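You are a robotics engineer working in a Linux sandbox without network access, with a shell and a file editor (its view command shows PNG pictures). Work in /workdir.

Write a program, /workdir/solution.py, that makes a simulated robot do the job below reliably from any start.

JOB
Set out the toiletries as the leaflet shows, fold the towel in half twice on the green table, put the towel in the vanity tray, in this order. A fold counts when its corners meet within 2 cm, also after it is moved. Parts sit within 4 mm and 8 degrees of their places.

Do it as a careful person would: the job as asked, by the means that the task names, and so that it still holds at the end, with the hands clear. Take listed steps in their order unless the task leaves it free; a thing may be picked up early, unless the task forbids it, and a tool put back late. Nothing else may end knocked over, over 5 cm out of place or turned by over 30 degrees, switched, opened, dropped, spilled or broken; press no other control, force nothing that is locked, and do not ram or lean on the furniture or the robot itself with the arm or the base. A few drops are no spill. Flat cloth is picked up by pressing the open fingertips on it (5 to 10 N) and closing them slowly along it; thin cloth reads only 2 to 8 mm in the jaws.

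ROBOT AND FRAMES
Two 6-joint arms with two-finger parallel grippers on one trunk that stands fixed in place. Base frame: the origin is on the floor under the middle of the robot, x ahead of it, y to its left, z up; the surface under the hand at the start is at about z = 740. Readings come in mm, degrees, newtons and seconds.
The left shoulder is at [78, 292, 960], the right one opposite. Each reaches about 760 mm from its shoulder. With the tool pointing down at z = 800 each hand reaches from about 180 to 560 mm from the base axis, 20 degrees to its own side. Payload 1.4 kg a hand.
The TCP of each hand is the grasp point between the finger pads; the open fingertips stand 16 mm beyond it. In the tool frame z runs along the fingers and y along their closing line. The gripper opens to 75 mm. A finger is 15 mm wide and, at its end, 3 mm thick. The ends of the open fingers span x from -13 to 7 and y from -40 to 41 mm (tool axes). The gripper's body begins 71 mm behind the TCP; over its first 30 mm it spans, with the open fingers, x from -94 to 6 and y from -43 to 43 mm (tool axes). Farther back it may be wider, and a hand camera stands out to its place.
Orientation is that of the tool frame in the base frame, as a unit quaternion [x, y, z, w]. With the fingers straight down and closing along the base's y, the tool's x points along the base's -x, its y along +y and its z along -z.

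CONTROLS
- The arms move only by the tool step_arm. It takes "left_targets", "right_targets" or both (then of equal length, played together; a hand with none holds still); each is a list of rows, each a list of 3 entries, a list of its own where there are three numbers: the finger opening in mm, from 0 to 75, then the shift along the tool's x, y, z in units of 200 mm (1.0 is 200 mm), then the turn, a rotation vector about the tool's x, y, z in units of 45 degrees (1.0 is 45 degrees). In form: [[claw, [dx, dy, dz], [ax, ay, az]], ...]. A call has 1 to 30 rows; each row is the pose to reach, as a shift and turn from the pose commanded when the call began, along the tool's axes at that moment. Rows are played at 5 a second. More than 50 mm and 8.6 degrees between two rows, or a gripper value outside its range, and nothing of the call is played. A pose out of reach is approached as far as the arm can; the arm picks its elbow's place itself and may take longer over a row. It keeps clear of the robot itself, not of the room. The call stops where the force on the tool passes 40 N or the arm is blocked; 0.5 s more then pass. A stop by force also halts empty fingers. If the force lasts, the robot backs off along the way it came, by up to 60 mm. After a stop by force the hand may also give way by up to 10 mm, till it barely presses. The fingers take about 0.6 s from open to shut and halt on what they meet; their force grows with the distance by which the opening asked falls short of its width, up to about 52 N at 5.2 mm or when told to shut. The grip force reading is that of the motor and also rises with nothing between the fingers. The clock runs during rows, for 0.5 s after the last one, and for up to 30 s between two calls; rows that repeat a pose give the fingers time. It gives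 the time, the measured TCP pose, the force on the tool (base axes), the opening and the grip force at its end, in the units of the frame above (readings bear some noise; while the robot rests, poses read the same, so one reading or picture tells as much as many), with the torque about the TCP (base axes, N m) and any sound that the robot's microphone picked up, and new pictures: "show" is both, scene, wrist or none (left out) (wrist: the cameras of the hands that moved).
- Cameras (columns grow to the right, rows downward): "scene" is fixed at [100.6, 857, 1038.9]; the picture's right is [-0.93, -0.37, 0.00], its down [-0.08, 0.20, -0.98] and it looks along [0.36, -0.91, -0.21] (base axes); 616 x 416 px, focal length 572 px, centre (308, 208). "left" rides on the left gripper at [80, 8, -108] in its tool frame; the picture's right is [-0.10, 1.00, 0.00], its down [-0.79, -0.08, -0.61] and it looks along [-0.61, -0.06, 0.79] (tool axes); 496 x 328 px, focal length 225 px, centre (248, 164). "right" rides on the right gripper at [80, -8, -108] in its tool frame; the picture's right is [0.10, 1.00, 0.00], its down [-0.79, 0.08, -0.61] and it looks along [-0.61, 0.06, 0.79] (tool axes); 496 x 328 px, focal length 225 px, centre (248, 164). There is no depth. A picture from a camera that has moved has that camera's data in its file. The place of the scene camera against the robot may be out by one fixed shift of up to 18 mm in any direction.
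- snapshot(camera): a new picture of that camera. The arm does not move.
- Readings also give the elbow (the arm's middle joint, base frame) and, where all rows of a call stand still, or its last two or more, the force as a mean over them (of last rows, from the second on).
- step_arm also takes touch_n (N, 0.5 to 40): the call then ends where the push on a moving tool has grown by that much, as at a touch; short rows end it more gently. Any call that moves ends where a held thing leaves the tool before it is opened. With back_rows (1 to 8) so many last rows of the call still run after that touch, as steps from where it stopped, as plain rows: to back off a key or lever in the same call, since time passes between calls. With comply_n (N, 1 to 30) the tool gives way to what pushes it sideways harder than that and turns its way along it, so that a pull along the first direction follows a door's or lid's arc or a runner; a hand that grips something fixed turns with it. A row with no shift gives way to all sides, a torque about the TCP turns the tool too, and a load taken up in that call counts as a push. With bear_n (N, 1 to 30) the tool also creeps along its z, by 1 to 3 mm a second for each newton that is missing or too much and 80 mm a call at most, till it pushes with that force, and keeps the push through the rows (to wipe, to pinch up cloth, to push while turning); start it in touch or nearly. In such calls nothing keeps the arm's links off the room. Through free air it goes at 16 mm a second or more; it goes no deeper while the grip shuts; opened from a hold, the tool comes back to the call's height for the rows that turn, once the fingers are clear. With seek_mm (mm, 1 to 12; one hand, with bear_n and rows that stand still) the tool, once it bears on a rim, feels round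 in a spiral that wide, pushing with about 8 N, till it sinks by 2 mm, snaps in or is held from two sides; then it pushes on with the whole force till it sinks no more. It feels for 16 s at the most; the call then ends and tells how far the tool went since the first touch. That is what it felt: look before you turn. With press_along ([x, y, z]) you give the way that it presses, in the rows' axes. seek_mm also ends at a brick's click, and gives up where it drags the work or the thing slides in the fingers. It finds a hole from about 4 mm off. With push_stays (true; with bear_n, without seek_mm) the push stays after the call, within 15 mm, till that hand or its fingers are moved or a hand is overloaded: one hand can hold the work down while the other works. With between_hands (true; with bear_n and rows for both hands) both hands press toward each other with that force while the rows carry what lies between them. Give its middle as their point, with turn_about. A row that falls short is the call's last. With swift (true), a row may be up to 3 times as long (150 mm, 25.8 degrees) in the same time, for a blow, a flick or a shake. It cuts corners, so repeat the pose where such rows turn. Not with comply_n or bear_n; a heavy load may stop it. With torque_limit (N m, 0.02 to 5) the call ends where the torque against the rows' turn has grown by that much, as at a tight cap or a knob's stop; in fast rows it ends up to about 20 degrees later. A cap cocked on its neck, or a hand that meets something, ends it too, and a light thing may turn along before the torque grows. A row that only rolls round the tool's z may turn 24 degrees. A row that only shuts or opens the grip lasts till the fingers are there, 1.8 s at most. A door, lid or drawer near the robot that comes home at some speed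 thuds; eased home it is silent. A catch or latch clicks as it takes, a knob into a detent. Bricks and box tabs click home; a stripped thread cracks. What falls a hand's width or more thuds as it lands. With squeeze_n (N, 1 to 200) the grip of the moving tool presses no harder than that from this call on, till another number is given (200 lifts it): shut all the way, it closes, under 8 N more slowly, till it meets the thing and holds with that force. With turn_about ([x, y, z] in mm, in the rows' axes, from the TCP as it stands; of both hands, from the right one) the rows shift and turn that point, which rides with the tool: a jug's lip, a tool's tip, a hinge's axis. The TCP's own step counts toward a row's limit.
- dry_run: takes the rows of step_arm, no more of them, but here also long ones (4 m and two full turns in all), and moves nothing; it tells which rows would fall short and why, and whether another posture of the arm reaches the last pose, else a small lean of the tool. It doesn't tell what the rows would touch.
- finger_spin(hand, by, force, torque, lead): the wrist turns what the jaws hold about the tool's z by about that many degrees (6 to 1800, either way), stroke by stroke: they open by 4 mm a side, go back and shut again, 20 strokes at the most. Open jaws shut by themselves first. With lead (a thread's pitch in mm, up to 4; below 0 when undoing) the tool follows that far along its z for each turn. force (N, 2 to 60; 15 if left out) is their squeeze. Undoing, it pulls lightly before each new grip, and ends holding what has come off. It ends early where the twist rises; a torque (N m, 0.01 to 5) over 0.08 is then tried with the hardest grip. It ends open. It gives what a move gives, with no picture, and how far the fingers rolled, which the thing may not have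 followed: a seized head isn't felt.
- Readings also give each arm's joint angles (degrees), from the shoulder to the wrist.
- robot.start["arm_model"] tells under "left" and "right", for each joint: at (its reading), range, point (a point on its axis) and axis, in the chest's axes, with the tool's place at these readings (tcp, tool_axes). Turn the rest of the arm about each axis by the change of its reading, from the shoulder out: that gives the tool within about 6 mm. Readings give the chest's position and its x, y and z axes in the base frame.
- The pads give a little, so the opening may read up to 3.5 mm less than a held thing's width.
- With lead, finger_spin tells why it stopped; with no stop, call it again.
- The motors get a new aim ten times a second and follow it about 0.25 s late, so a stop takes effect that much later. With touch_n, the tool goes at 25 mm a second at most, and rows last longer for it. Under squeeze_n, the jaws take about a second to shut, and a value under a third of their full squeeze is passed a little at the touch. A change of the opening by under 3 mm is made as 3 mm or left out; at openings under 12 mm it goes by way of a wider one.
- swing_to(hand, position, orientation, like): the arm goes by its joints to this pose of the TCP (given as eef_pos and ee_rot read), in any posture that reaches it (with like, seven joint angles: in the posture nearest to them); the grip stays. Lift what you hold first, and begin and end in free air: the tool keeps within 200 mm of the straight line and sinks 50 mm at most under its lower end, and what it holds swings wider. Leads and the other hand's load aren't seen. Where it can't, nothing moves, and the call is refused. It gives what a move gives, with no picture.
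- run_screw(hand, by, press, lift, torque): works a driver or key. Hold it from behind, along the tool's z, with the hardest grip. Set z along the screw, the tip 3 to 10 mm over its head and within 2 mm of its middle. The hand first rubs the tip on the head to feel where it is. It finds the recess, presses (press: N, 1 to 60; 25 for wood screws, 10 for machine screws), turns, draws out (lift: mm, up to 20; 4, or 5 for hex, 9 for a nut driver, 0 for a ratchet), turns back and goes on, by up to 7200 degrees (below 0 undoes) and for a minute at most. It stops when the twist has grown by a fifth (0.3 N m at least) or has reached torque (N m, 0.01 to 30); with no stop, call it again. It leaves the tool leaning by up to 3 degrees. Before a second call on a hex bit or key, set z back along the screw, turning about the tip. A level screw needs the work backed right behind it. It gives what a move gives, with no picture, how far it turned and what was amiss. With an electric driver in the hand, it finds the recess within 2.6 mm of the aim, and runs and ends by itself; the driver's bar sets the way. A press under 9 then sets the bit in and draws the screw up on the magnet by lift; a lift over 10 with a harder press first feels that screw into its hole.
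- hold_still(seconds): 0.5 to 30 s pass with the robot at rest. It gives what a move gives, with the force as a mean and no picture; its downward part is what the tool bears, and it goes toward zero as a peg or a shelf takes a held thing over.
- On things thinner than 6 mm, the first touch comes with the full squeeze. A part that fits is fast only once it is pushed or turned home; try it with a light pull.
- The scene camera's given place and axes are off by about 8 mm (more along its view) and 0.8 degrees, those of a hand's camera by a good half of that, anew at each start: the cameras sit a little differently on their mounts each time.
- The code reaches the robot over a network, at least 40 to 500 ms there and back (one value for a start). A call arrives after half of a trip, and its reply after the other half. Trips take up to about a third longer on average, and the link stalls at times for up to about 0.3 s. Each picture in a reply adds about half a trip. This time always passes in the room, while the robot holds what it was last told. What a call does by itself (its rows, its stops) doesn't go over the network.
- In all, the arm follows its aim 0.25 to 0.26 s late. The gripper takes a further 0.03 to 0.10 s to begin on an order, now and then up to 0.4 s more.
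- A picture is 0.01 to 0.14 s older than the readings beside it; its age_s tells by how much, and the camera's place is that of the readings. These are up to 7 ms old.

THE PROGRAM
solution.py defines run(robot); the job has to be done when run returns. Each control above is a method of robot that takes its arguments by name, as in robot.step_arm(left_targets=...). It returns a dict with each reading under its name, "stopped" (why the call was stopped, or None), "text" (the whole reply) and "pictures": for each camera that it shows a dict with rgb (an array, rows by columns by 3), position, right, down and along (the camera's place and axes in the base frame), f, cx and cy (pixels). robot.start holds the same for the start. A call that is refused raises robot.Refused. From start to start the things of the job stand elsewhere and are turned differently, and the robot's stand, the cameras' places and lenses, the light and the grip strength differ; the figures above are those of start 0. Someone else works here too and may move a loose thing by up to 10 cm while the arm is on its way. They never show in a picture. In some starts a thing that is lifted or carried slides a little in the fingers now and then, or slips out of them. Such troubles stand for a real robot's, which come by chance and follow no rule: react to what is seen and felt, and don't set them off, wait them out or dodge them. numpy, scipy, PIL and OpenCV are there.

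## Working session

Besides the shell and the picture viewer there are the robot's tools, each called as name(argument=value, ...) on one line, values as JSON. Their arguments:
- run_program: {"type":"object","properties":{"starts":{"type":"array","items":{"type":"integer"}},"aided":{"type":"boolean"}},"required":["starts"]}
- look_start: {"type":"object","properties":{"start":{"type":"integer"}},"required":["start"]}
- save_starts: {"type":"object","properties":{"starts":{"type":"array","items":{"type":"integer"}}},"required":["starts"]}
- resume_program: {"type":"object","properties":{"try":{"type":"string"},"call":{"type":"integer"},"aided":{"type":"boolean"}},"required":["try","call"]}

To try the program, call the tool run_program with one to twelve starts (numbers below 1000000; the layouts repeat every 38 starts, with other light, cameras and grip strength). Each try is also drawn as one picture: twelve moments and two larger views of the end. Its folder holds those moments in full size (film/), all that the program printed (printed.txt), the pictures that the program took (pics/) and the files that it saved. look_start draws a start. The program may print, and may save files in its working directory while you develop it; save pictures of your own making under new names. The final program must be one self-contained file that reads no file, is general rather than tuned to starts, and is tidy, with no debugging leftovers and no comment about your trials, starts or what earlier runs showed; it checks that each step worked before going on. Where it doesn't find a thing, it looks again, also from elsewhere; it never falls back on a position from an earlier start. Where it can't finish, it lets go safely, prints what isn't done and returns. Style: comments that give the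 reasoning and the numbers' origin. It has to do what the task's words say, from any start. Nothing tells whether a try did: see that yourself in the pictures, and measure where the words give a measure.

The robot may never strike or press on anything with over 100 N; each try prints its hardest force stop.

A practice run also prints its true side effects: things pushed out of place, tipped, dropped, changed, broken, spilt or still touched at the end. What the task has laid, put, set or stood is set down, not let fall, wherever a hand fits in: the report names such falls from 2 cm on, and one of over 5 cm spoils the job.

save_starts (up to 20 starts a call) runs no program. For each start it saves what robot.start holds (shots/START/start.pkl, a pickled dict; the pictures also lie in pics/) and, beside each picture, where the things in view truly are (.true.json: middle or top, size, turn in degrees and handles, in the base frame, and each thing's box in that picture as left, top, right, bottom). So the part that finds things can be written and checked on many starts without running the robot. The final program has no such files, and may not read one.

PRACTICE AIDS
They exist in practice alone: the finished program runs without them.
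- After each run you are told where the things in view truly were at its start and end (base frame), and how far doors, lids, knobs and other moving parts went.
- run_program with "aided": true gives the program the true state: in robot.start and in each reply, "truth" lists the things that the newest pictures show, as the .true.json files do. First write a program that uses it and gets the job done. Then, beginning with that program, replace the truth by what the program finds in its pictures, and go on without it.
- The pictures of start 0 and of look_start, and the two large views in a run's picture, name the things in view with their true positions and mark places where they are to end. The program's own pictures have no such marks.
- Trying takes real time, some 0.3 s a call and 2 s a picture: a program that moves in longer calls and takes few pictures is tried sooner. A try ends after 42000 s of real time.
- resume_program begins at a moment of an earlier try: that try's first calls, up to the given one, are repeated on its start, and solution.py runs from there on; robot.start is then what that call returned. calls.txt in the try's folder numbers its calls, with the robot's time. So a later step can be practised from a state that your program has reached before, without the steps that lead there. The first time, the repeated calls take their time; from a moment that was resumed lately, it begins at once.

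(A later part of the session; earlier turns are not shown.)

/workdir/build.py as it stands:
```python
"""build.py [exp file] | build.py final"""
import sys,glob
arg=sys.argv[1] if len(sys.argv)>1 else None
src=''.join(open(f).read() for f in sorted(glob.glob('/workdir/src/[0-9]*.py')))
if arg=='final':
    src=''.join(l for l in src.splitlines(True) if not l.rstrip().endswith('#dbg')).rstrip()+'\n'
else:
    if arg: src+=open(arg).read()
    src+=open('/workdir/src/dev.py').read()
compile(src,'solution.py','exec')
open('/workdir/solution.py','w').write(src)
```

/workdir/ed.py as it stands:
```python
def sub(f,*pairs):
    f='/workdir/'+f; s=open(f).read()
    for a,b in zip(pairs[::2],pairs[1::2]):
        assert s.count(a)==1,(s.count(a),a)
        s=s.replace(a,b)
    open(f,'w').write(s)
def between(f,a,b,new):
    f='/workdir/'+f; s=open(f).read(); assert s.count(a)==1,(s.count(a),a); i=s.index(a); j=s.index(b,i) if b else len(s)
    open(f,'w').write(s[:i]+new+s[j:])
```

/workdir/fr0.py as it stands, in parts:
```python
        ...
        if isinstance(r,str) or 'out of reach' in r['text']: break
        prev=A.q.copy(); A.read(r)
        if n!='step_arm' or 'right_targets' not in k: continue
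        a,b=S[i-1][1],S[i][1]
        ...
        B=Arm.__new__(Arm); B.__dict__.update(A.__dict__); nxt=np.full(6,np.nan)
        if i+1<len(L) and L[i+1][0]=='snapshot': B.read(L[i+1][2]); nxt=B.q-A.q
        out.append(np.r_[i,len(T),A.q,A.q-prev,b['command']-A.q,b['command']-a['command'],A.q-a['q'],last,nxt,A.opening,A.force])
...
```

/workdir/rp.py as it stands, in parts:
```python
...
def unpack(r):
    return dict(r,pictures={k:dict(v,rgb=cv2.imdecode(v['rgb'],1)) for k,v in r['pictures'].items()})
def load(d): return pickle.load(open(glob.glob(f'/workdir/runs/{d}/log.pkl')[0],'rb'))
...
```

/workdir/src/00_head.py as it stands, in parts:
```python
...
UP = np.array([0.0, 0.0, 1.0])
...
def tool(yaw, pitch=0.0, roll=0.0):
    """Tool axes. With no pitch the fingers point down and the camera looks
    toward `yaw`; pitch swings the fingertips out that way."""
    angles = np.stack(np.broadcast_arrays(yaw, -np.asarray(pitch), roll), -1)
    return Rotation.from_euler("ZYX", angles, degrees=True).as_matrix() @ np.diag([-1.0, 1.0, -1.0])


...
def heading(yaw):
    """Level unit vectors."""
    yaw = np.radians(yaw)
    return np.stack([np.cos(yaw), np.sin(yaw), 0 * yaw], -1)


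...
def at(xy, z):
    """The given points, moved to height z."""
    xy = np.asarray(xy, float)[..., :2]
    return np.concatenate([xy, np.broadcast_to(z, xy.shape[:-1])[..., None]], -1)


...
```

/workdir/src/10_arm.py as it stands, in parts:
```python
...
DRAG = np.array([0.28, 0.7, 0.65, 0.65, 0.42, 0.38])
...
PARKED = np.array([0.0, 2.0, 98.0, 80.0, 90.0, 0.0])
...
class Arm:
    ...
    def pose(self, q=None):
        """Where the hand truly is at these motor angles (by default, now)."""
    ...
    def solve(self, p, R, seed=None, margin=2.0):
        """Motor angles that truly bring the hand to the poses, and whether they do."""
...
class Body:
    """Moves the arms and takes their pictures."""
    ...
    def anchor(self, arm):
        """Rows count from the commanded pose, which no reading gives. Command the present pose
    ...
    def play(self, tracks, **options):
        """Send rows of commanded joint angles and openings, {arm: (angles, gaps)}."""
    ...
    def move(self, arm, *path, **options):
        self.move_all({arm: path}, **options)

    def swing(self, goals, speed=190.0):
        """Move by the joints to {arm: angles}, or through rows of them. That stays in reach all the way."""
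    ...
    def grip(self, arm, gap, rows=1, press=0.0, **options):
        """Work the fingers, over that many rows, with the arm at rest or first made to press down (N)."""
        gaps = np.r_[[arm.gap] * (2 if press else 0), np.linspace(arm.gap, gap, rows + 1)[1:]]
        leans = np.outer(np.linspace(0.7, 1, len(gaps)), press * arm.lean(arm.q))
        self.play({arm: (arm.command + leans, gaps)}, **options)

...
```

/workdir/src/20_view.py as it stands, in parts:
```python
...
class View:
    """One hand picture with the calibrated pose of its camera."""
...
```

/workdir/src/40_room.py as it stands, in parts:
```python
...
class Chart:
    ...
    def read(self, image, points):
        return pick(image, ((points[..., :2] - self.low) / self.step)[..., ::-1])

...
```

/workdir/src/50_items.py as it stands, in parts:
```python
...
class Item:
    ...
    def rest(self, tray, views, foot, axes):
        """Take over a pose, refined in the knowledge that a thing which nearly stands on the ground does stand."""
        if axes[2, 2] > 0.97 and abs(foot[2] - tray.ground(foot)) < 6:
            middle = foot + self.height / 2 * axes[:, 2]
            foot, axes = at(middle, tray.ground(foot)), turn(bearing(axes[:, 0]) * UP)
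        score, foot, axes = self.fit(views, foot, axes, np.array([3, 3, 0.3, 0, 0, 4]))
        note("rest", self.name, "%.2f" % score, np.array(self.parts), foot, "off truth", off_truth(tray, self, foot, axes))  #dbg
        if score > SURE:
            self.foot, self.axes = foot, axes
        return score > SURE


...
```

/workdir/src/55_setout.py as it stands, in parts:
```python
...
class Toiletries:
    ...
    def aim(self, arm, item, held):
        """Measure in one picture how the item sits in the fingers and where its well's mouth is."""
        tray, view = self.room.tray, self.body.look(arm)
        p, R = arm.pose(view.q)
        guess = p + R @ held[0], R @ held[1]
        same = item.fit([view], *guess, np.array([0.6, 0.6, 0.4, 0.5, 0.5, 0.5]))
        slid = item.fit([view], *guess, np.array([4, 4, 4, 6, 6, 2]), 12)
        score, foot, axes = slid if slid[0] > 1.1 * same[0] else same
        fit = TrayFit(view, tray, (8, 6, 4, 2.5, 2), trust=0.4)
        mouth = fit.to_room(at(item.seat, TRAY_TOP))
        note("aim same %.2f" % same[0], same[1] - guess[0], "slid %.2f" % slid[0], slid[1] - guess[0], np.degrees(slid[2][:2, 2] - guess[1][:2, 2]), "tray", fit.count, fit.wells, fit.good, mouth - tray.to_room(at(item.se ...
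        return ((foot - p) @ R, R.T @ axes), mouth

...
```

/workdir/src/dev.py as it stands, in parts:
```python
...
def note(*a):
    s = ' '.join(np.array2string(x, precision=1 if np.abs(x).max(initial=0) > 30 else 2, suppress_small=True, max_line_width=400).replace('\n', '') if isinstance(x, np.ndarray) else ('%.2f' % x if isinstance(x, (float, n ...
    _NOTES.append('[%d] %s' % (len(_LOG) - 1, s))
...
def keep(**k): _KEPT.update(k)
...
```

View /workdir/v/a.png

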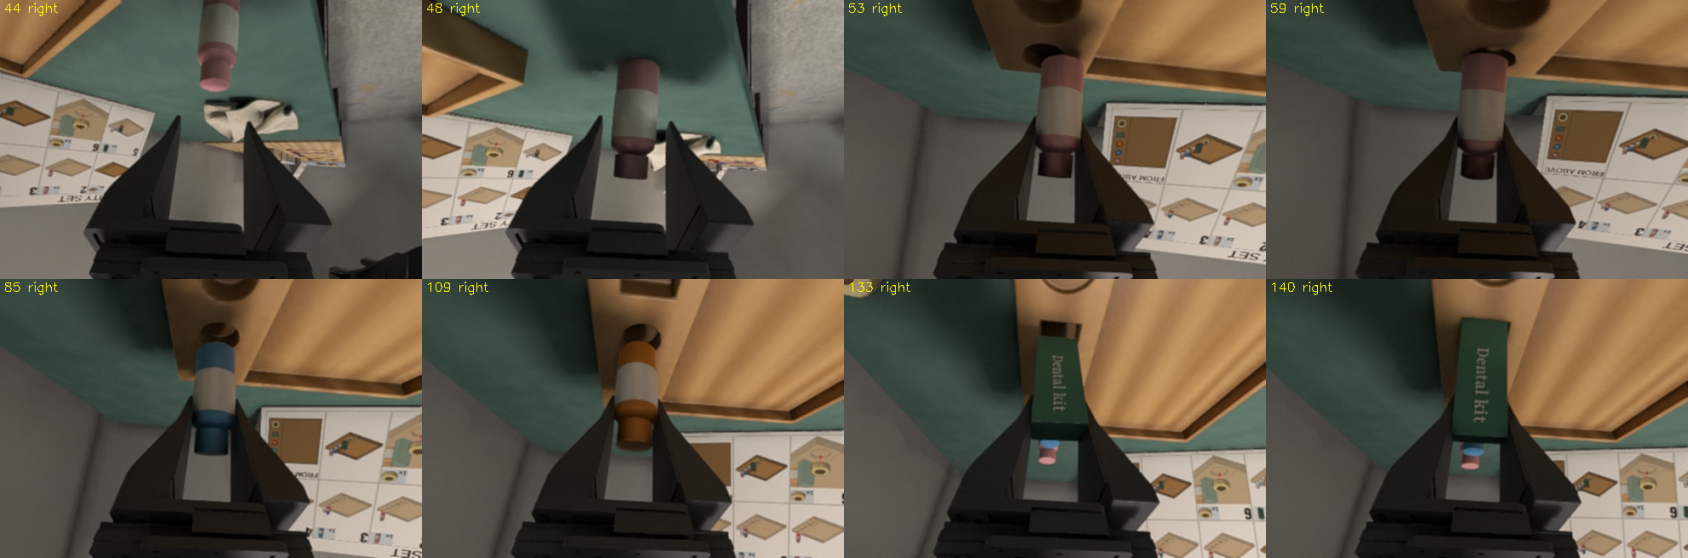

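```bash
cd /workdir && python3 - <<'E'
from ed import *
sub('fr0.py',"        prev=A.q.copy(); A.read(r)\n","        if n=='snapshot': continue\n        prev=A.q.copy(); A.read(r)\n","B.read(L[i+1][2]); nxt=B.q-A.q","nxt=View(A,unpack(L[i+1][2])['pictures']['right']).q-A.slack-A.q if 'right' in L[i+1][2]['pictures'] else nxt")
E
python3 fr0.py 017
```

```text
52 15 [72. 33. 26.] moved [ 37.61 -69.81  31.2 ] lag [ 1.2  -1.54  0.51] dc [ 39.89 -70.73  31.53] err [-0.5   1.53 -1.16] later [ 0.12 -0.22  0.06] [5.8 0.9 0.7]
54 5 [68. 48. 11.] moved [ -4.34  14.99 -15.3 ] lag [-0.2   0.45  2.15] dc [ -5.74  16.98 -13.66] err [ 0.9  0.2 -2.8] later [nan nan nan] [8.1 1.5 1.2]
55 1 [67. 48. 14.] moved [-0.86  0.22  2.7 ] lag [-0.56 -0.9   2.09] dc [-1.22 -1.13  2.65] err [-0.86  0.22  2.7 ] later [nan nan nan] [ 1.5  0.8 -0.7]
56 1 [67. 48. 13.] moved [-0.03 -0.11 -0.2 ] lag [-0.42 -1.14 -0.41] dc [ 0.11 -0.35 -2.7 ] err [-0.03 -0.11 -0.2 ] later [nan nan nan] [-3.5 -0.7 -1. ]
57 7 [67. 50.  9.] moved [ 0.51  1.29 -3.91] lag [2.07 0.4  0.3 ] dc [ 2.99  2.83 -3.2 ] err [-1.37  0.25 -0.95] later [nan nan nan] [ 0.  -0.7  3.5]
58 3 [68. 50.  9.] moved [ 0.2  -0.01 -0.21] lag [3.13 1.2  2.17] dc [1.26 0.79 1.67] err [ 0.2  -0.01 -0.21] later [ 0.07 -0.25  0.15] [-6.9 -0.4  6.4]
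84 11 [63. 46. 33.] moved [ 39.77 -69.61  28.87] lag [ 0.73 -0.59 -0.28] dc [ 41.36 -69.3   28.14] err [-0.03 -0.06 -0.37] later [ 0.21 -0.35  0.19] [-1.5 -0.1 -0.8]
86 4 [63. 51. 28.] moved [ 0.03  4.94 -5.26] lag [-0.17  0.03  0.68] dc [-0.88  5.57 -4.31] err [ 0.87  0.62 -1.33] later [nan nan nan] [-2.2 -0.4 -0.9]
87 1 [63. 48. 31.] moved [-0.37 -2.35  2.78] lag [-1.04  1.29 -0.95] dc [-1.24 -1.09  1.15] err [-0.37 -2.35  2.78] later [nan nan nan] [-5.9 -1.4 -0.4]
88 1 [63. 50. 29.] moved [ 0.11  1.44 -1.26] lag [-1.6   1.7  -1.32] dc [-0.45  1.85 -1.63] err [ 0.11  1.44 -1.26] later [nan nan nan] [4.4 1.4 0.1]
89 1 [62. 51. 29.] moved [-0.53  0.88 -0.56] lag [-1.62  1.23 -1.13] dc [-0.55  0.41 -0.37] err [-0.53  0.88 -0.56] later [nan nan nan] [10.3  1.9 -1.3]
90 1 [62. 50. 29.] moved [-0.15 -0.27  0.76] lag [-1.15 -0.76 -0.02] dc [ 0.32 -2.25  1.87] err [-0.15 -0.27  0.76] later [nan nan nan] [-6.4 -0.8 -1.4]
91 7 [64. 52. 25.] moved [ 1.68  1.67 -4.02] lag [ 0.54  0.9  -0.73] dc [ 3.37  3.33 -4.73] err [ 0.16 -0.25  0.08] later [nan nan nan] [2.  0.5 1.1]
108 9 [59. 50. 42.] moved [ 41.18 -68.78  26.73] lag [ 1.   -1.46  0.33] dc [ 43.09 -69.4   26.42] err [-0.3   0.81 -0.98] later [ 0.11 -0.3   0.2 ] [-6.8 -1.2 -1.7]
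110 4 [60. 52. 40.] moved [ 0.25  2.42 -1.8 ] lag [ 0.6   0.11 -0.62] dc [-0.16  3.99 -2.74] err [ 0.1   0.54 -0.03] later [nan nan nan] [-5.4 -0.6  0.7]
111 1 [59. 52. 39.] moved [-0.15 -0.   -0.68] lag [-0.5  -0.94 -0.1 ] dc [-1.25 -1.06 -0.16] err [-0.15 -0.   -0.68] later [nan nan nan] [-0.5 -0.7 -0.7]
112 1 [60. 52. 40.] moved [ 0.14 -0.44  0.34] lag [ 0.55 -0.9   0.74] dc [ 1.19 -0.39  1.17] err [ 0.14 -0.44  0.34] later [nan nan nan] [4.7 0.6 0.7]
113 1 [60. 52. 40.] moved [-0.01  0.31  0.22] lag [-0.63  0.29  0.71] dc [-1.19  1.5   0.18] err [-0.01  0.31  0.22] later [nan nan nan] [6.9 1.5 0.4]
114 1 [59. 52. 40.] moved [-0.1   0.03  0.13] lag [-0.41 -0.85  0.43] dc [ 0.13 -1.11 -0.14] err [-0.1   0.03  0.13] later [nan nan nan] [-3.1 -0.8 -2. ]
115 6 [61. 53. 37.] moved [ 1.46  1.37 -3.61] lag [ 0.52  1.48 -0.92] dc [ 2.39  3.69 -4.96] err [ 0.18 -0.83  0.27] later [nan nan nan] [7.  0.5 3. ]
132 9 [57. 48. 56.] moved [ 35.09 -57.8   20.31] lag [ 0.77 -1.03  0.39] dc [ 36.92 -58.27  20.35] err [-0.07  0.38 -1.04] later [ 0.13 -0.33  0.18] [-7.7 -1.  -1.4]
134 5 [55. 56. 51.] moved [-2.05  7.26 -5.06] lag [ 0.75 -0.55 -0.07] dc [-2.07  7.74 -5.53] err [-0.05  1.2  -0.58] later [nan nan nan] [-5.8 -1.3 -0.1]
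135 1 [55. 55. 51.] moved [ 0.1  -0.93  0.77] lag [ 0.74 -0.67  0.17] dc [ 0.09 -1.04  1.01] err [ 0.1  -0.93  0.77] later [nan nan nan] [-2.7 -0.4 -0.6]
136 1 [55. 55. 51.] moved [ 0.01 -0.14 -0.8 ] lag [ 0.58 -0.64 -0.14] dc [-0.15 -0.11 -1.11] err [ 0.01 -0.14 -0.8 ] later [nan nan nan] [1.9 0.  0.3]
137 1 [55. 55. 51.] moved [0.03 0.2  0.18] lag [ 0.43 -0.71  0.78] dc [-0.12  0.13  1.11] err [0.03 0.2  0.18] later [nan nan nan] [ 2.4  1.5 -0.3]
138 6 [55. 57. 46.] moved [ 0.09  2.07 -4.82] lag [1.48 1.49 0.39] dc [ 1.14  4.28 -5.22] err [-0.78 -0.84 -1.04] later [nan nan nan] [4.8 0.6 5.6]
```

```bash
cd /workdir && for s in 0 3 9 17 33; do echo == $s; grep -E "plan|aim|settled|lowered" runs/017_start$s/notes.txt | sed 's/  */ /g; s/off truth/T/; s/ yaws.*//' | cut -c1-200 | awk '/aim/{a=$0;next} /settled/{s=$0;next} /lowered/{sub(/.*settled/,"S",s); l=$0; sub(/.*lowered/,"L",l); print a,s,l;next} {print}'; done | sed 's/aim same//' | head -75
```

```text
== 0
[40] plan lotion right pitch 25.00
[52]  0.25 [-0.73 -0.38 0.29] slid 0.48 [-2.25 0.08 -1.74] [-0.79 0.2 ] tray 69 24 True [2.77 4.39 2.38] T [ 1.6 -0.3 0.1 0. 1. ] S [-0.3 -0.15 2.94] L [ 8.29 -0.17 -10.11]
[59] plan mouthwash right pitch 30.00
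[72]  0.46 [-3.04 -0.18 0.6 ] slid 0.48 [-3.94 -0.38 0.97] [2.41 0.45] tray 69 22 True [1.27 0.69 0.93] T [ 4. 0.6 -1.6 0. 1. ] S [ 0.3 -0.12 4.2 ] L [ 1.6 0.46 -16.47]
[83] plan bath gel right pitch 0.00
[96]  0.49 [-0.21 0.21 -0.1 ] slid 0.49 [-0.05 0.31 -0.3 ] [ 0.21 -0.47] tray 64 12 False [4.48 2.62 0.55] T [ 0.7 -0.5 0.2 0. 1. ] S [ 3.49 -0.48 5.7 ] L [ 2.46 -0.1 -1.94]
[106]  0.47 [ 0.34 -0.81 0.09] slid 0.48 [ 0.56 -0.96 -0.47] [0.11 0.87] tray 56 5 False [4.29 3.07 0.62] T [ 1.5 -0.1 0.5 0. 2. ] S [-0.11 0.04 -0.82] L [ 1.1 -0.12 -16.69]
[117] plan dental kit right pitch 10.00
[130]  0.59 [ 0.07 0.01 -0.15] slid 0.56 [ 0.87 0.86 -1.89] [ 0.8 -1.55] tray 69 3 False [-0.71 -0.21 -0.06] T [ 0.9 -0.6 -0.5 -0.6 0. ] S [-0.07 -0.06 2.39] L [ 8.59 0.24 -5.89]
[138]  0.28 [ 0.21 -0.24 1.2 ] slid 0.60 [-15.64 1.15 3.51] [13.63 -1.34] tray 68 5 False [-0.2 -0.58 1.27] T [ 1.6 -0.3 -1.7 -0.5 13. ] S [-1.9 -0.59 1.18] L [ 7.89 0.83 -6.59]
[148]  0.28 [ 0.76 -0.66 0.66] slid 0.59 [-21.25 -0.37 7.25] [20.66 0.83] tray 54 4 False [ 0.01 -0.11 0.79] T [ 4.3 -0.4 0.6 -1.6 14. ] S [-1.2 -0.35 2.03] L [ 1.42 0.02 -14.59]
[159] plan soap right pitch 15.00
[170]  0.46 [-0.02 -0.21 0.02] slid 0.48 [-0.28 -0.28 0.44] [-0.88 0.09] tray 49 1 False [ 0.15 -0.88 -0.26] T [-0.4 0.3 0. 0. 0. ] S [0.25 0.32 3.15] L [-1.64 0.48 -6.57]
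== 3
[39] plan lotion right pitch 35.00
[51]  0.34 [-0.94 0.33 1.83] slid 0.36 [-1.75 0.41 2.48] [ 0.49 -1.12] tray 52 20 True [-2.12 3.52 3.49] T [ 3.4 -1.4 -0.6 0. 0. ] S [-0.6 -0.46 1.72] L [ 5.2 0.83 -3.66]
[61]  0.29 [-3.27 0.07 1.11] slid 0.33 [-4.74 -0.1 1.39] [3.62 0.37] tray 53 13 False [-0.44 0.05 2.7 ] T [ 3.2 -0.9 -0.4 0. 3. ] S [-0.36 -0.23 3.21] L [ 1.51 -0.17 -16.63]
[72] plan mouthwash right pitch 25.00
[85]  0.29 [ 0.75 -0.6 -0.33] slid 0.32 [ 4.1 -0.07 -1.96] [-14.27 -0.08] tray 71 17 False [-1.74 1.19 1.44] T [ 2.9 -0.2 0.5 0. 1. ] S [0.59 1.02 1.74] L [ 5.19 -0.19 -15.5 ]
[96] plan bath gel right pitch 35.00
[107]  0.46 [-1.88 0.16 1.4 ] slid 0.47 [-3.04 0.41 1.86] [ 0.88 -0.19] tray 53 7 False [ 0.02 -0.07 0.64] T [ 3.2 -0.1 0.2 0. 1. ] S [0.29 0.37 2.53] L [ 1.32 0.01 -16.41]
[116] plan dental kit right pitch 5.00
[129]  0.51 [-0.02 0.07 -0.44] slid 0.53 [-6.61 0.03 -5.58] [10.71 0.2 ] tray 69 4 False [ 0.02 -0.5 0.77] T [ 0.4 0.2 -0.3 0.8 1. ] S [1.53 0.13 2.2 ] L [ 0.48 0.98 -2.41]
[139]  0.53 [ 0.33 -0.01 -0.12] slid 0.53 [-1.96 0.17 -0.63] [ 1.93 -0.42] tray 69 4 False [-0.66 -0.06 0.79] T [ 1.2 -0.8 -0.9 1.1 1. ] S [ 0.65 -0.6 3.58] L [ -0.05 -0.51 -17.23]
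[150] plan soap right pitch 10.00
[163]  0.44 [ 0.92 0.42 -1.06] slid 0.49 [0.49 0.04 0.08] [-0.16 -0.13] tray 61 1 False [ 0.21 -0.39 -0.54] T [-0.3 0.4 0.8 0. 1. ] S [-0.12 -0.27 2.68] L [-1.29 -0.19 -5.51]
== 9
[39] plan lotion right pitch 0.00
[52]  0.51 [-0.48 0.23 -0.64] slid 0.53 [-0.3 0.25 -0.99] [-0.48 -0.31] tray 74 28 True [-0.51 1.75 0.41] T [ 0.6 -1.2 0.5 0. 0. ] S [ 0.07 -0.14 1.8 ] L [ 0.16 -0.09 -15.89]
[60] plan mouthwash right pitch 5.00
[73]  0.55 [-0.3 0.53 0.1 ] slid 0.56 [-0.79 0.35 1.61] [-0.93 -0.24] tray 82 22 True [-0.12 0.54 0.98] T [ 1.7 0.1 -1.5 0. 1. ] S [ 0.01 -0.24 1.53] L [ 0.22 0.13 -18.47]
[80] plan bath gel right pitch 0.00
[91]  0.50 [-0.63 0.61 0.34] slid 0.52 [-1.98 0.53 4.35] [-0.31 -1.22] tray 71 12 False [-0.12 0.15 0.23] T [ 2.9 -0.9 -3.7 0. 0. ] S [ 0.89 -0.35 2.3 ] L [ 0.96 0.04 -18.72]
[102] plan dental kit right pitch 0.00
[115]  0.58 [-0.7 -1.17 0.01] slid 0.58 [-0.84 -1.19 0.14] [0.49 0.29] tray 72 3 False [-0.21 -0.55 -0.12] T [ 1.8 -0.4 -0.8 0.4 2. ] S [0.17 0.1 3.94] L [ -0.34 0.27 -16.77]
[122] plan soap right pitch 30.00
[134]  0.47 [ 0.34 -0.12 0.75] slid 0.47 [-0.07 0.02 0.99] [-0.43 -1.23] tray 49 2 False [1.09 0.08 0.25] T [ 0.9 -0.6 -0.2 0. 0. ] S [-4.53 -0.11 13.87] L [-12.4 -5.8 43.8]
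[144]  0.40 [ 0.46 0.63 -0.27] slid 0.41 [ 2.16 0.8 -1. ] [-2.56 -0.68] tray 70 4 False [ 1.46 -0.06 -0.39] T [1.1 1.2 0.1 0. 3. ] S [-14.48 2.35 23.34] L [-3.2 -7.7 50.3]
[154]  0.33 [-1.25 -0.5 -0.39] slid 0.42 [ 1.01 -0.33 0.35] [-8.42 -0.89] tray 77 6 False [ 2.63 -0.51 -0.2 ] T [1.4 1. 0.3 0. 4. ] S [-11.02 1.66 19.36] L [-1.8 -7.7 50.2]
[164]  0.42 [-0.64 0.12 0.93] slid 0.44 [0.2 0.17 0.63] [-5.17 -0.04] tray 78 7 False [ 3.08 -0.62 -0.17] T [0.5 1.1 0.2 0. 1. ] S [-10.08 3.19 18.94] L [-4.9 -8.5 48.2]
[174]  0.42 [-0.54 -0.1 0.69] slid 0.46 [ 1.66 0.1 -0.68] [-9.58 0.7 ] tray 77 3 False [ 4.4 -0.81 -0.13] T [-1.5 0.9 1.2 0. 4. ] S [-10.03 1.96 19.93] L [-5.3 -6.5 48.3]
[184]  0.44 [-0.85 0.03 0.56] slid 0.50 [ 1.53 0.01 -0.02] [-12. 1.55] tray 73 7 False [ 5.11 -1.07 0.1 ] T [ 1. -0.5 1. 0. 6. ] S [-9.1 1.37 15.7 ] L [-6.2 -7.3 47. ]
[194]  0.49 [ 0. -0.23 -0.01] slid 0.50 [ 0.2 -0.25 0.08] [-1.11 0.62] tray 64 3 False [ 1.71 -1.4 0.18] T [ 4.3 -0.1 0.9 0. 6. ] S [-11.36 2.37 14.66] L [-6.7 -7.2 47. ]
[204]  0.44 [ 0.15 -0.08 0.27] slid 0.46 [ 1.29 -0.15 -3.33] [0.96 0.8 ] tray 65 2 False [ 1.27 -1.83 0.71] T [4.9 0.2 0.7 0. 6. ] S [-10.94 2.7 13.47] L [-6.2 -6.6 47. ]
[223] plan soap right pitch 10.00
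== 17
[39] plan lotion right pitch 15.00
[52]  0.47 [-0.06 0.02 0.88] slid 0.48 [-0.78 0.01 2.09] [-0.32 -0.15] tray 72 17 True [ 1.13 -0.26 0.56] T [ 2.3 0.2 -1.2 0. 1. ] S [1.21 0.4 3.17] L [ 1.06 0.63 -18.1 ]
[63] plan mouthwash right pitch 0.00
[76]  0.57 [0.34 0.64 0.07] slid 0.57 [0.39 0.72 0.07] [-0.06 -0.43] tray 72 26 True [-0.66 0.69 -0.16] T [ 0.3 -0.6 0.7 0. 1. ] S [-2.73 -0.55 2.11] L [ 0.74 0.21 -2.03]
[86]  0.53 [-2.71 -0.35 0.29] slid 0.55 [-3.65 -0.13 0.75] [4.21 0.16] tray 65 12 False [-0.21 -0.34 0.81] T [ 1.4 -0.2 0.2 0. 5. ] S [-0.82 -0.64 2.22] L [-0.53 -0.21 -2.71]
[96]  0.54 [-3.15 -0.76 0.68] slid 0.56 [-3.93 -0.85 0.94] [4.08 0.86] tray 69 18 True [ 0.28 -0.35 1.18] T [ 1.1 -0.6 -0.3 0. 5. ] S [-3.46 -1.02 1.99] L [-1. 0.18 -3.05]
[106]  0.55 [-1.96 -0.3 0.37] slid 0.55 [-2.29 -0.26 0.06] [2.59 0.36] tray 71 17 True [-0. 0.44 1.4 ] T [ 0.9 -0.8 -0.5 0. 4. ] S [-1.7 -0.19 1.87] L [ -0.8 0.52 -17.47]
[117] plan bath gel right pitch 20.00
[130]  0.43 [-1.21 -0.17 -0.3 ] slid 0.42 [-1.53 -0.25 -0.32] [0.26 0.17] tray 55 15 False [1.93 0.19 0.15] T [ 1.9 -0.6 -1.8 0. 0. ] S [-3. -0.81 1.85] L [ 9.51 3.37 -11.76]
[141] plan dental kit right pitch 0.00
[154]  0.53 [ 1.18 -0.26 -0.44] slid 0.51 [ 2.28 1.3 -2.49] [-1.55 -2.27] tray 61 0 False [-0.07 -1.32 -0.12] T [ 0.3 -1.1 0.5 -1.7 2. ] S [-2.08 -1.44 1.62] L [ 0.15 -0.02 -1.74]
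[164]  0.54 [ 1.07 -0.59 -0.06] slid 0.55 [ 1.45 -0.84 -1.13] [-0.31 1.13] tray 56 0 False [-0.83 -0.49 0.64] T [ 1.1 -0.2 0.6 -1. 2. ] S [0.35 0.16 3.49] L [ 0.63 1.15 -16.96]
[171] plan soap right pitch 10.00
== 33
[42] plan lotion right pitch 10.00
[55]  0.47 [-0.48 0.45 0.52] slid 0.48 [-1.12 0.56 1.69] [ 0.13 -0.41] tray 77 25 True [-0.67 1.26 0.02] T [ 2.2 -0.4 -1.6 0. 1. ] S [-1.78 -0.48 -1.34] L [-1.44 -0.23 -3.12]
[65]  0.26 [-0.63 -1.88 -0.02] slid 0.46 [-8. -0.66 2.32] [9.17 0.55] tray 68 15 False [-0.58 0.6 -0.34] T [ 1.4 -0.2 -0.4 0. 10. ] S [1.03 0.67 3.24] L [ 1.31 0.38 -17.31]
[76] plan mouthwash right pitch 0.00
[89]  0.52 [-0.14 0.32 0.08] slid 0.52 [-0.18 0.35 0.07] [ 0.45 -0.53] tray 87 28 True [-1.01 1.17 -0.22] T [ 1.1 -0.4 -1. 0. 1. ] S [0.4 0.05 3.04] L [ 0.38 0.27 -17.18]
[98] plan bath gel right pitch 10.00
[111]  0.30 [ 2.11 0.54 -0.21] slid 0.49 [-0.55 0.45 4.04] [ 0.88 -0.53] tray 65 17 False [-0.21 -0.07 -0.39] T [ 2.8 -0.2 -2.5 0. 1. ] S [ 0.27 -0.31 2.64] L [ 0.34 0.04 -18.06]
[118] plan dental kit right pitch 10.00
[131]  0.56 [-1.76 1.3 -0.39] slid 0.56 [-2. 1.74 -0.54] [ 0.89 -2.19] tray 61 4 False [-0.43 -1.24 -0.37] T [ 2.9 -0.2 -2.5 -0.1 1. ] S [-2.34 0.2 2.34] L [ 4.16 0.24 -4.3 ]
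[141]  0.30 [-0.99 2.23 1.44] slid 0.55 [-14.06 -0.45 3.89] [11.02 0.58] tray 59 5 False [-0.54 -0.04 0.05] T [ 1.9 -0.1 -1.7 0.5 11. ] S [-4.02 0.62 0.28] L [ 9.16 0.45 -7.26]
[151]  0.25 [ 1.37 -1.21 0.78] slid 0.55 [-23.1 -0.43 8.27] [21.32 0.89] tray 60 5 False [-0.19 -0.57 0.02] T [ 3.7 0.4 -0.3 0.4 18. ] S [-0.4 -0.1 2.01] L [ 10.25 0.69 -11.34]
[159]  0.44 [-2.41 0.79 1.19] slid 0.56 [-10.5 0.23 1.1 ] [ 8.93 -0.23] tray 58 3 False [-0.42 -0.98 -0.01] T [ 5. -0.6 -0.8 0.3 6. ] S [-0.22 0. 2.54] L [13.55 0.98 -2.48]
[169]  0.49 [-1.75 0.32 1.34] slid 0.59 [-6.72 -0.13 0.98] [ 3.17 -0.07] tray 47 3 False [-0.43 1.42 0.48] T [ 3.3 -1.2 -1.2 -1. 3. ] S [0.01 0.34 4.3 ] L [ 1.13 -0.85 -17.38]
[177] plan soap right pitch 15.00
```

```bash
cd /workdir && python3 - <<'E'
import pickle,numpy as np
np.set_printoptions(linewidth=200,suppress=True,precision=2)
for d,X in pickle.load(open('fr0.pkl','rb')):
    X=X[X[:,0]>40]
    if len(X)<20: continue
    s=d.ljust(8)
    for j in range(6):
        mv,lag=X[:,8+j],X[:,14+j]; ok=(X[:,1]==1)&(np.abs(X[:,20+j])>.05)&(np.sign(X[:,20+j])==np.sign(mv))
        for sg in(-1,1):
            l=lag[ok&(sg*mv>.12)]
            s+=' %5.2f~%.2f'%(np.median(l),1.48*np.median(abs(l-np.median(l)))) if len(l)>1 else '      -    '
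        s+=' |'
    print(s)
E
```

```text
start0   -0.22~0.05  0.18~0.05 | -0.85~0.29  0.87~0.35 | -0.42~0.31  0.42~0.14 | -0.50~0.31  0.21~0.52 | -0.22~0.21  0.37~0.13 | -0.23~0.06  0.25~0.06 |
start1   -0.21~0.02  0.19~0.09 | -0.80~0.37  0.66~0.17 | -0.64~0.17  0.46~0.43 | -0.49~0.15  0.32~0.34 | -0.31~0.15  0.35~0.07 | -0.35~0.01  0.18~0.01 |
start12  -0.30~0.02      -     | -0.81~0.17  0.77~0.10 | -0.72~0.18  0.38~0.22 | -0.47~0.27  0.35~0.35 | -0.28~0.09  0.23~0.02 | -0.32~0.19      -     |
start17  -0.24~0.00  0.23~0.01 | -0.79~0.22  0.75~0.07 | -0.61~0.16  0.40~0.27 | -0.44~0.26  0.25~0.23 | -0.30~0.15  0.28~0.13 | -0.23~0.06  0.28~0.16 |
start18  -0.23~0.10  0.20~0.20 | -0.89~0.13  0.91~0.12 | -0.63~0.09  0.53~0.28 | -0.48~0.08  0.33~0.26 | -0.29~0.06  0.36~0.06 | -0.22~0.03  0.25~0.08 |
start2   -0.18~0.04  0.23~0.07 | -0.64~0.05  0.46~0.19 | -0.53~0.46  0.24~0.10 |  0.01~0.26  0.51~0.12 | -0.31~0.08  0.32~0.08 | -0.22~0.05  0.29~0.06 |
start27  -0.28~0.05  0.22~0.02 | -0.83~0.18  0.75~0.03 | -0.58~0.21  0.34~0.18 | -0.35~0.35  0.43~0.21 | -0.28~0.09  0.24~0.08 | -0.22~0.04  0.15~0.08 |
start3   -0.25~0.01  0.21~0.08 | -0.92~0.46  0.57~0.28 | -0.71~0.31  0.31~0.74 | -0.51~0.45  0.48~0.27 | -0.26~0.12  0.31~0.03 | -0.17~0.01  0.28~0.04 |
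start33  -0.31~0.05  0.25~0.10 | -0.69~0.16  0.76~0.23 | -0.90~0.35  0.26~0.21 | -0.31~0.28  0.54~0.21 | -0.22~0.15  0.31~0.15 | -0.28~0.10  0.24~0.16 |
start34       -          -     | -0.93~0.04      -     | -0.90~0.28  0.55~0.27 | -0.62~0.20      -     | -0.24~0.06  0.29~0.01 |      -          -     |
start9   -0.25~0.00  0.24~0.02 | -0.61~0.11  0.47~0.09 | -0.62~0.21      -     | -0.29~0.15  0.34~0.21 | -0.38~0.20  0.33~0.07 | -0.11~0.22  0.29~0.15 |
```

```bash
cd /workdir && cat > exp/e11.py <<'E'
def run(robot):
    import os
    S = int(os.getcwd().split('start')[-1])
    body = Body(robot); keep(body=body); A = body.right
    for a in body.arms: body.anchor(a)
    body.swing({A: PARKED, body.left: PARKED})
    rad, pitch = {1: (660, 45), 36: (560, 20), 3: (450, 0), 4: (330, 0)}[S]
    R = tool(5, pitch); foot = np.array([0, 0, 10.]) + R.T @ [0, 0, -46]
    f0 = at(A.base + rad * heading(5), 850.)
    def err(f): p, Rn = A.pose(); return p + Rn @ foot - f
    def go(f, speed, dwell=2):
        body.move(A, (f - R @ foot, R), speed=speed)
    body.swing({A: A.solve(f0 + 40 * UP - R @ foot, R)[0]})
    rng = np.random.default_rng(1)
    # staircase
    go(f0, 30); c0 = A.command.copy(); q0 = A.q.copy(); rows = []
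    for k in list(range(1, 22)) + list(range(20, -8, -1)):
        body.play({A: ((c0 - 0.12 * k)[None], A.gap)}); rows.append(A.command - A.q)
    for j in range(6): note('stair', j + 1, ' '.join('%.2f' % x for x in np.array(rows)[:, j]))
    for speed in (12, 25, 50):
        out = []
        for k in range(4):
            go(f0 + 25 * UP, 50); go(f0, speed); e1 = err(f0)
            body.grip(A, A.gap, rows=1); e2 = err(f0)
            go(f0 - 5 * UP, speed); out.append(np.r_[e1, e2, err(f0 - 5 * UP)])
        note('descent', speed, np.array(out).round(1))
    for name, amps, hold in (('dither a', np.linspace(2.4, 0.8, 12), 1), ('dither b', np.linspace(3.5, 1.0, 20), 1), ('dither c', np.linspace(2.0, 0.8, 10), 2)):
        out = []
        for k in range(7):
            f = f0 + rng.normal(0, 1.5, 3); g = A.solve(f - R @ foot, R, A.q)[0]
            s = np.repeat(np.r_[amps * (-1) ** np.arange(len(amps)), 0], hold)
            body.play({A: (g + np.outer(s, DRAG), A.gap)}); A.slack *= 0; out.append(err(f))
        note(name, np.array(out).round(1))
E
python3 build.py exp/e11.py
```

```text
(no output)
```

run_program(starts=[1,36,3,4])

```text
start 1: the program ran to its end; ended at 281 s after 130 calls; force stops 0; side effects: none; picture: runs/018_start1/film.png
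truly, at the start (base frame, mm): lotion bottle middle [430.0, 69.0, 779.0], turned 90.0 degrees; mouthwash bottle middle [443.0, -75.0, 779.0], turned 164.0 degrees; bath gel bottle middle [449.0, -278.0, 779.0], turned 85.0 degrees; dental kit middle [400.0, -146.0, 785.0], turned -89.0 degrees; wrapped soap middle [544.0, -404.0, 750.0], turned -158.0 degrees; towel middle [536.0, 372.0, 762.0], its own corners [[544.0, 408.0, 743.0], [600.0, 292.0, 743.0], [539.0, 264.0, 770.0], [454.0, 470.0, 743.0]], 30% lying open; green table top [730.0, 170.0, 740.0], turned -90.0 degrees; vanity tray top [620.0, -91.0, 746.0], turned -90.0 degrees; vanity tray middle [620.0, -125.0, 752.0], turned -90.0 degrees
truly, at the end (base frame, mm): lotion bottle middle [430.0, 69.0, 779.0], turned 90.0 degrees; mouthwash bottle middle [443.0, -75.0, 779.0], turned 164.0 degrees; bath gel bottle middle [449.0, -278.0, 779.0], turned 85.0 degrees; dental kit middle [400.0, -146.0, 785.0], turned -89.0 degrees; wrapped soap middle [544.0, -404.0, 750.0], turned -158.0 degrees; towel middle [536.0, 372.0, 762.0], its own corners [[544.0, 408.0, 743.0], [600.0, 292.0, 743.0], [539.0, 264.0, 770.0], [454.0, 470.0, 743.0]], 30% lying open; green table top [730.0, 170.0, 740.0], turned -90.0 degrees; vanity tray top [620.0, -91.0, 746.0], turned -90.0 degrees; vanity tray middle [620.0, -125.0, 752.0], turned -90.0 degrees; leaflet middle [919.0, 98.0, 873.0], turned -77.0 degrees

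start 36: the program ran to its end; ended at 255 s after 130 calls; force stops 0; side effects: none; picture: runs/018_start36/film.png
truly, at the start (base frame, mm): lotion bottle middle [565.0, 117.0, 779.0], turned -154.0 degrees; mouthwash bottle middle [439.0, 0.0, 779.0], turned -74.0 degrees; bath gel bottle middle [440.0, 117.0, 779.0], turned -169.0 degrees; dental kit middle [474.0, -355.0, 785.0], turned -162.0 degrees; wrapped soap middle [431.0, -202.0, 750.0], turned 60.0 degrees; towel middle [560.0, 332.0, 761.0], its own corners [[561.0, 367.0, 743.0], [618.0, 254.0, 744.0], [551.0, 223.0, 774.0], [471.0, 428.0, 743.0]], 28% lying open; green table top [730.0, 170.0, 740.0], turned -90.0 degrees; vanity tray top [620.0, -91.0, 746.0], turned -90.0 degrees
truly, at the end (base frame, mm): lotion bottle middle [565.0, 117.0, 779.0], turned -154.0 degrees; mouthwash bottle middle [439.0, 0.0, 779.0], turned -74.0 degrees; bath gel bottle middle [440.0, 117.0, 779.0], turned -169.0 degrees; dental kit middle [474.0, -355.0, 785.0], turned -162.0 degrees; wrapped soap middle [431.0, -202.0, 750.0], turned 60.0 degrees; towel middle [560.0, 332.0, 761.0], its own corners [[561.0, 367.0, 743.0], [618.0, 254.0, 744.0], [551.0, 223.0, 774.0], [471.0, 428.0, 743.0]], 28% lying open; green table top [730.0, 170.0, 740.0], turned -90.0 degrees; vanity tray top [620.0, -91.0, 746.0], turned -90.0 degrees; vanity tray middle [620.0, -125.0, 752.0], turned -90.0 degrees; leaflet middle [952.0, 59.0, 873.0], turned -91.0 degrees

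start 3: the program ran to its end; ended at 248 s after 130 calls; force stops 0; side effects: none; picture: runs/018_start3/film.png
truly, at the start (base frame, mm): lotion bottle middle [403.0, 119.0, 779.0], turned -58.0 degrees; mouthwash bottle middle [442.0, -349.0, 779.0], turned -98.0 degrees; bath gel bottle middle [524.0, 89.0, 779.0], turned -15.0 degrees; dental kit middle [383.0, -205.0, 785.0], turned 98.0 degrees; wrapped soap middle [372.0, -386.0, 750.0], turned 74.0 degrees; towel middle [537.0, 314.0, 761.0], its own corners [[525.0, 342.0, 743.0], [629.0, 270.0, 743.0], [586.0, 215.0, 754.0], [420.0, 358.0, 743.0]], 29% lying open; green table top [680.0, 120.0, 740.0], turned -90.0 degrees; vanity tray top [570.0, -141.0, 746.0], turned -90.0 degrees; vanity tray middle [570.0, -175.0, 752.0], turned -90.0 degrees
truly, at the end (base frame, mm): lotion bottle middle [403.0, 119.0, 779.0], turned -58.0 degrees; mouthwash bottle middle [442.0, -349.0, 779.0], turned -98.0 degrees; bath gel bottle middle [524.0, 89.0, 779.0], turned -15.0 degrees; dental kit middle [383.0, -205.0, 785.0], turned 98.0 degrees; wrapped soap middle [372.0, -386.0, 750.0], turned 74.0 degrees; towel middle [537.0, 314.0, 761.0], its own corners [[525.0, 342.0, 743.0], [629.0, 270.0, 743.0], [586.0, 215.0, 754.0], [420.0, 358.0, 743.0]], 29% lying open; green table top [680.0, 120.0, 740.0], turned -90.0 degrees; vanity tray top [570.0, -141.0, 746.0], turned -90.0 degrees; vanity tray middle [570.0, -175.0, 752.0], turned -90.0 degrees; leaflet middle [855.0, -20.0, 873.0], turned -97.0 degrees

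start 4: the program ran to its end; ended at 242 s after 130 calls; force stops 0; side effects: none; picture: runs/018_start4/film.png
truly, at the start (base frame, mm): lotion bottle middle [428.0, -17.0, 779.0], turned 111.0 degrees; mouthwash bottle middle [376.0, -220.0, 779.0], turned -85.0 degrees; bath gel bottle middle [363.0, -148.0, 779.0], turned -58.0 degrees; dental kit middle [375.0, 35.0, 785.0], turned 71.0 degrees; wrapped soap middle [450.0, -449.0, 750.0], turned -15.0 degrees; towel middle [557.0, 177.0, 761.0], its own corners [[560.0, 204.0, 742.0], [613.0, 96.0, 744.0], [534.0, 76.0, 773.0], [476.0, 278.0, 743.0]], 28% lying open; green table top [680.0, 70.0, 740.0], turned -90.0 degrees; vanity tray top [570.0, -191.0, 746.0], turned -90.0 degrees; vanity tray middle [570.0, -225.0, 752.0], turned -90.0 degrees
truly, at the end (base frame, mm): lotion bottle middle [428.0, -17.0, 779.0], turned 111.0 degrees; mouthwash bottle middle [376.0, -220.0, 779.0], turned -85.0 degrees; bath gel bottle middle [363.0, -148.0, 779.0], turned -58.0 degrees; dental kit middle [375.0, 35.0, 785.0], turned 71.0 degrees; wrapped soap middle [450.0, -449.0, 750.0], turned -15.0 degrees; towel middle [557.0, 177.0, 761.0], its own corners [[560.0, 204.0, 742.0], [613.0, 96.0, 744.0], [534.0, 76.0, 773.0], [476.0, 278.0, 743.0]], 28% lying open; green table top [680.0, 70.0, 740.0], turned -90.0 degrees; vanity tray top [570.0, -191.0, 746.0], turned -90.0 degrees; vanity tray middle [570.0, -225.0, 752.0], turned -90.0 degrees
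```

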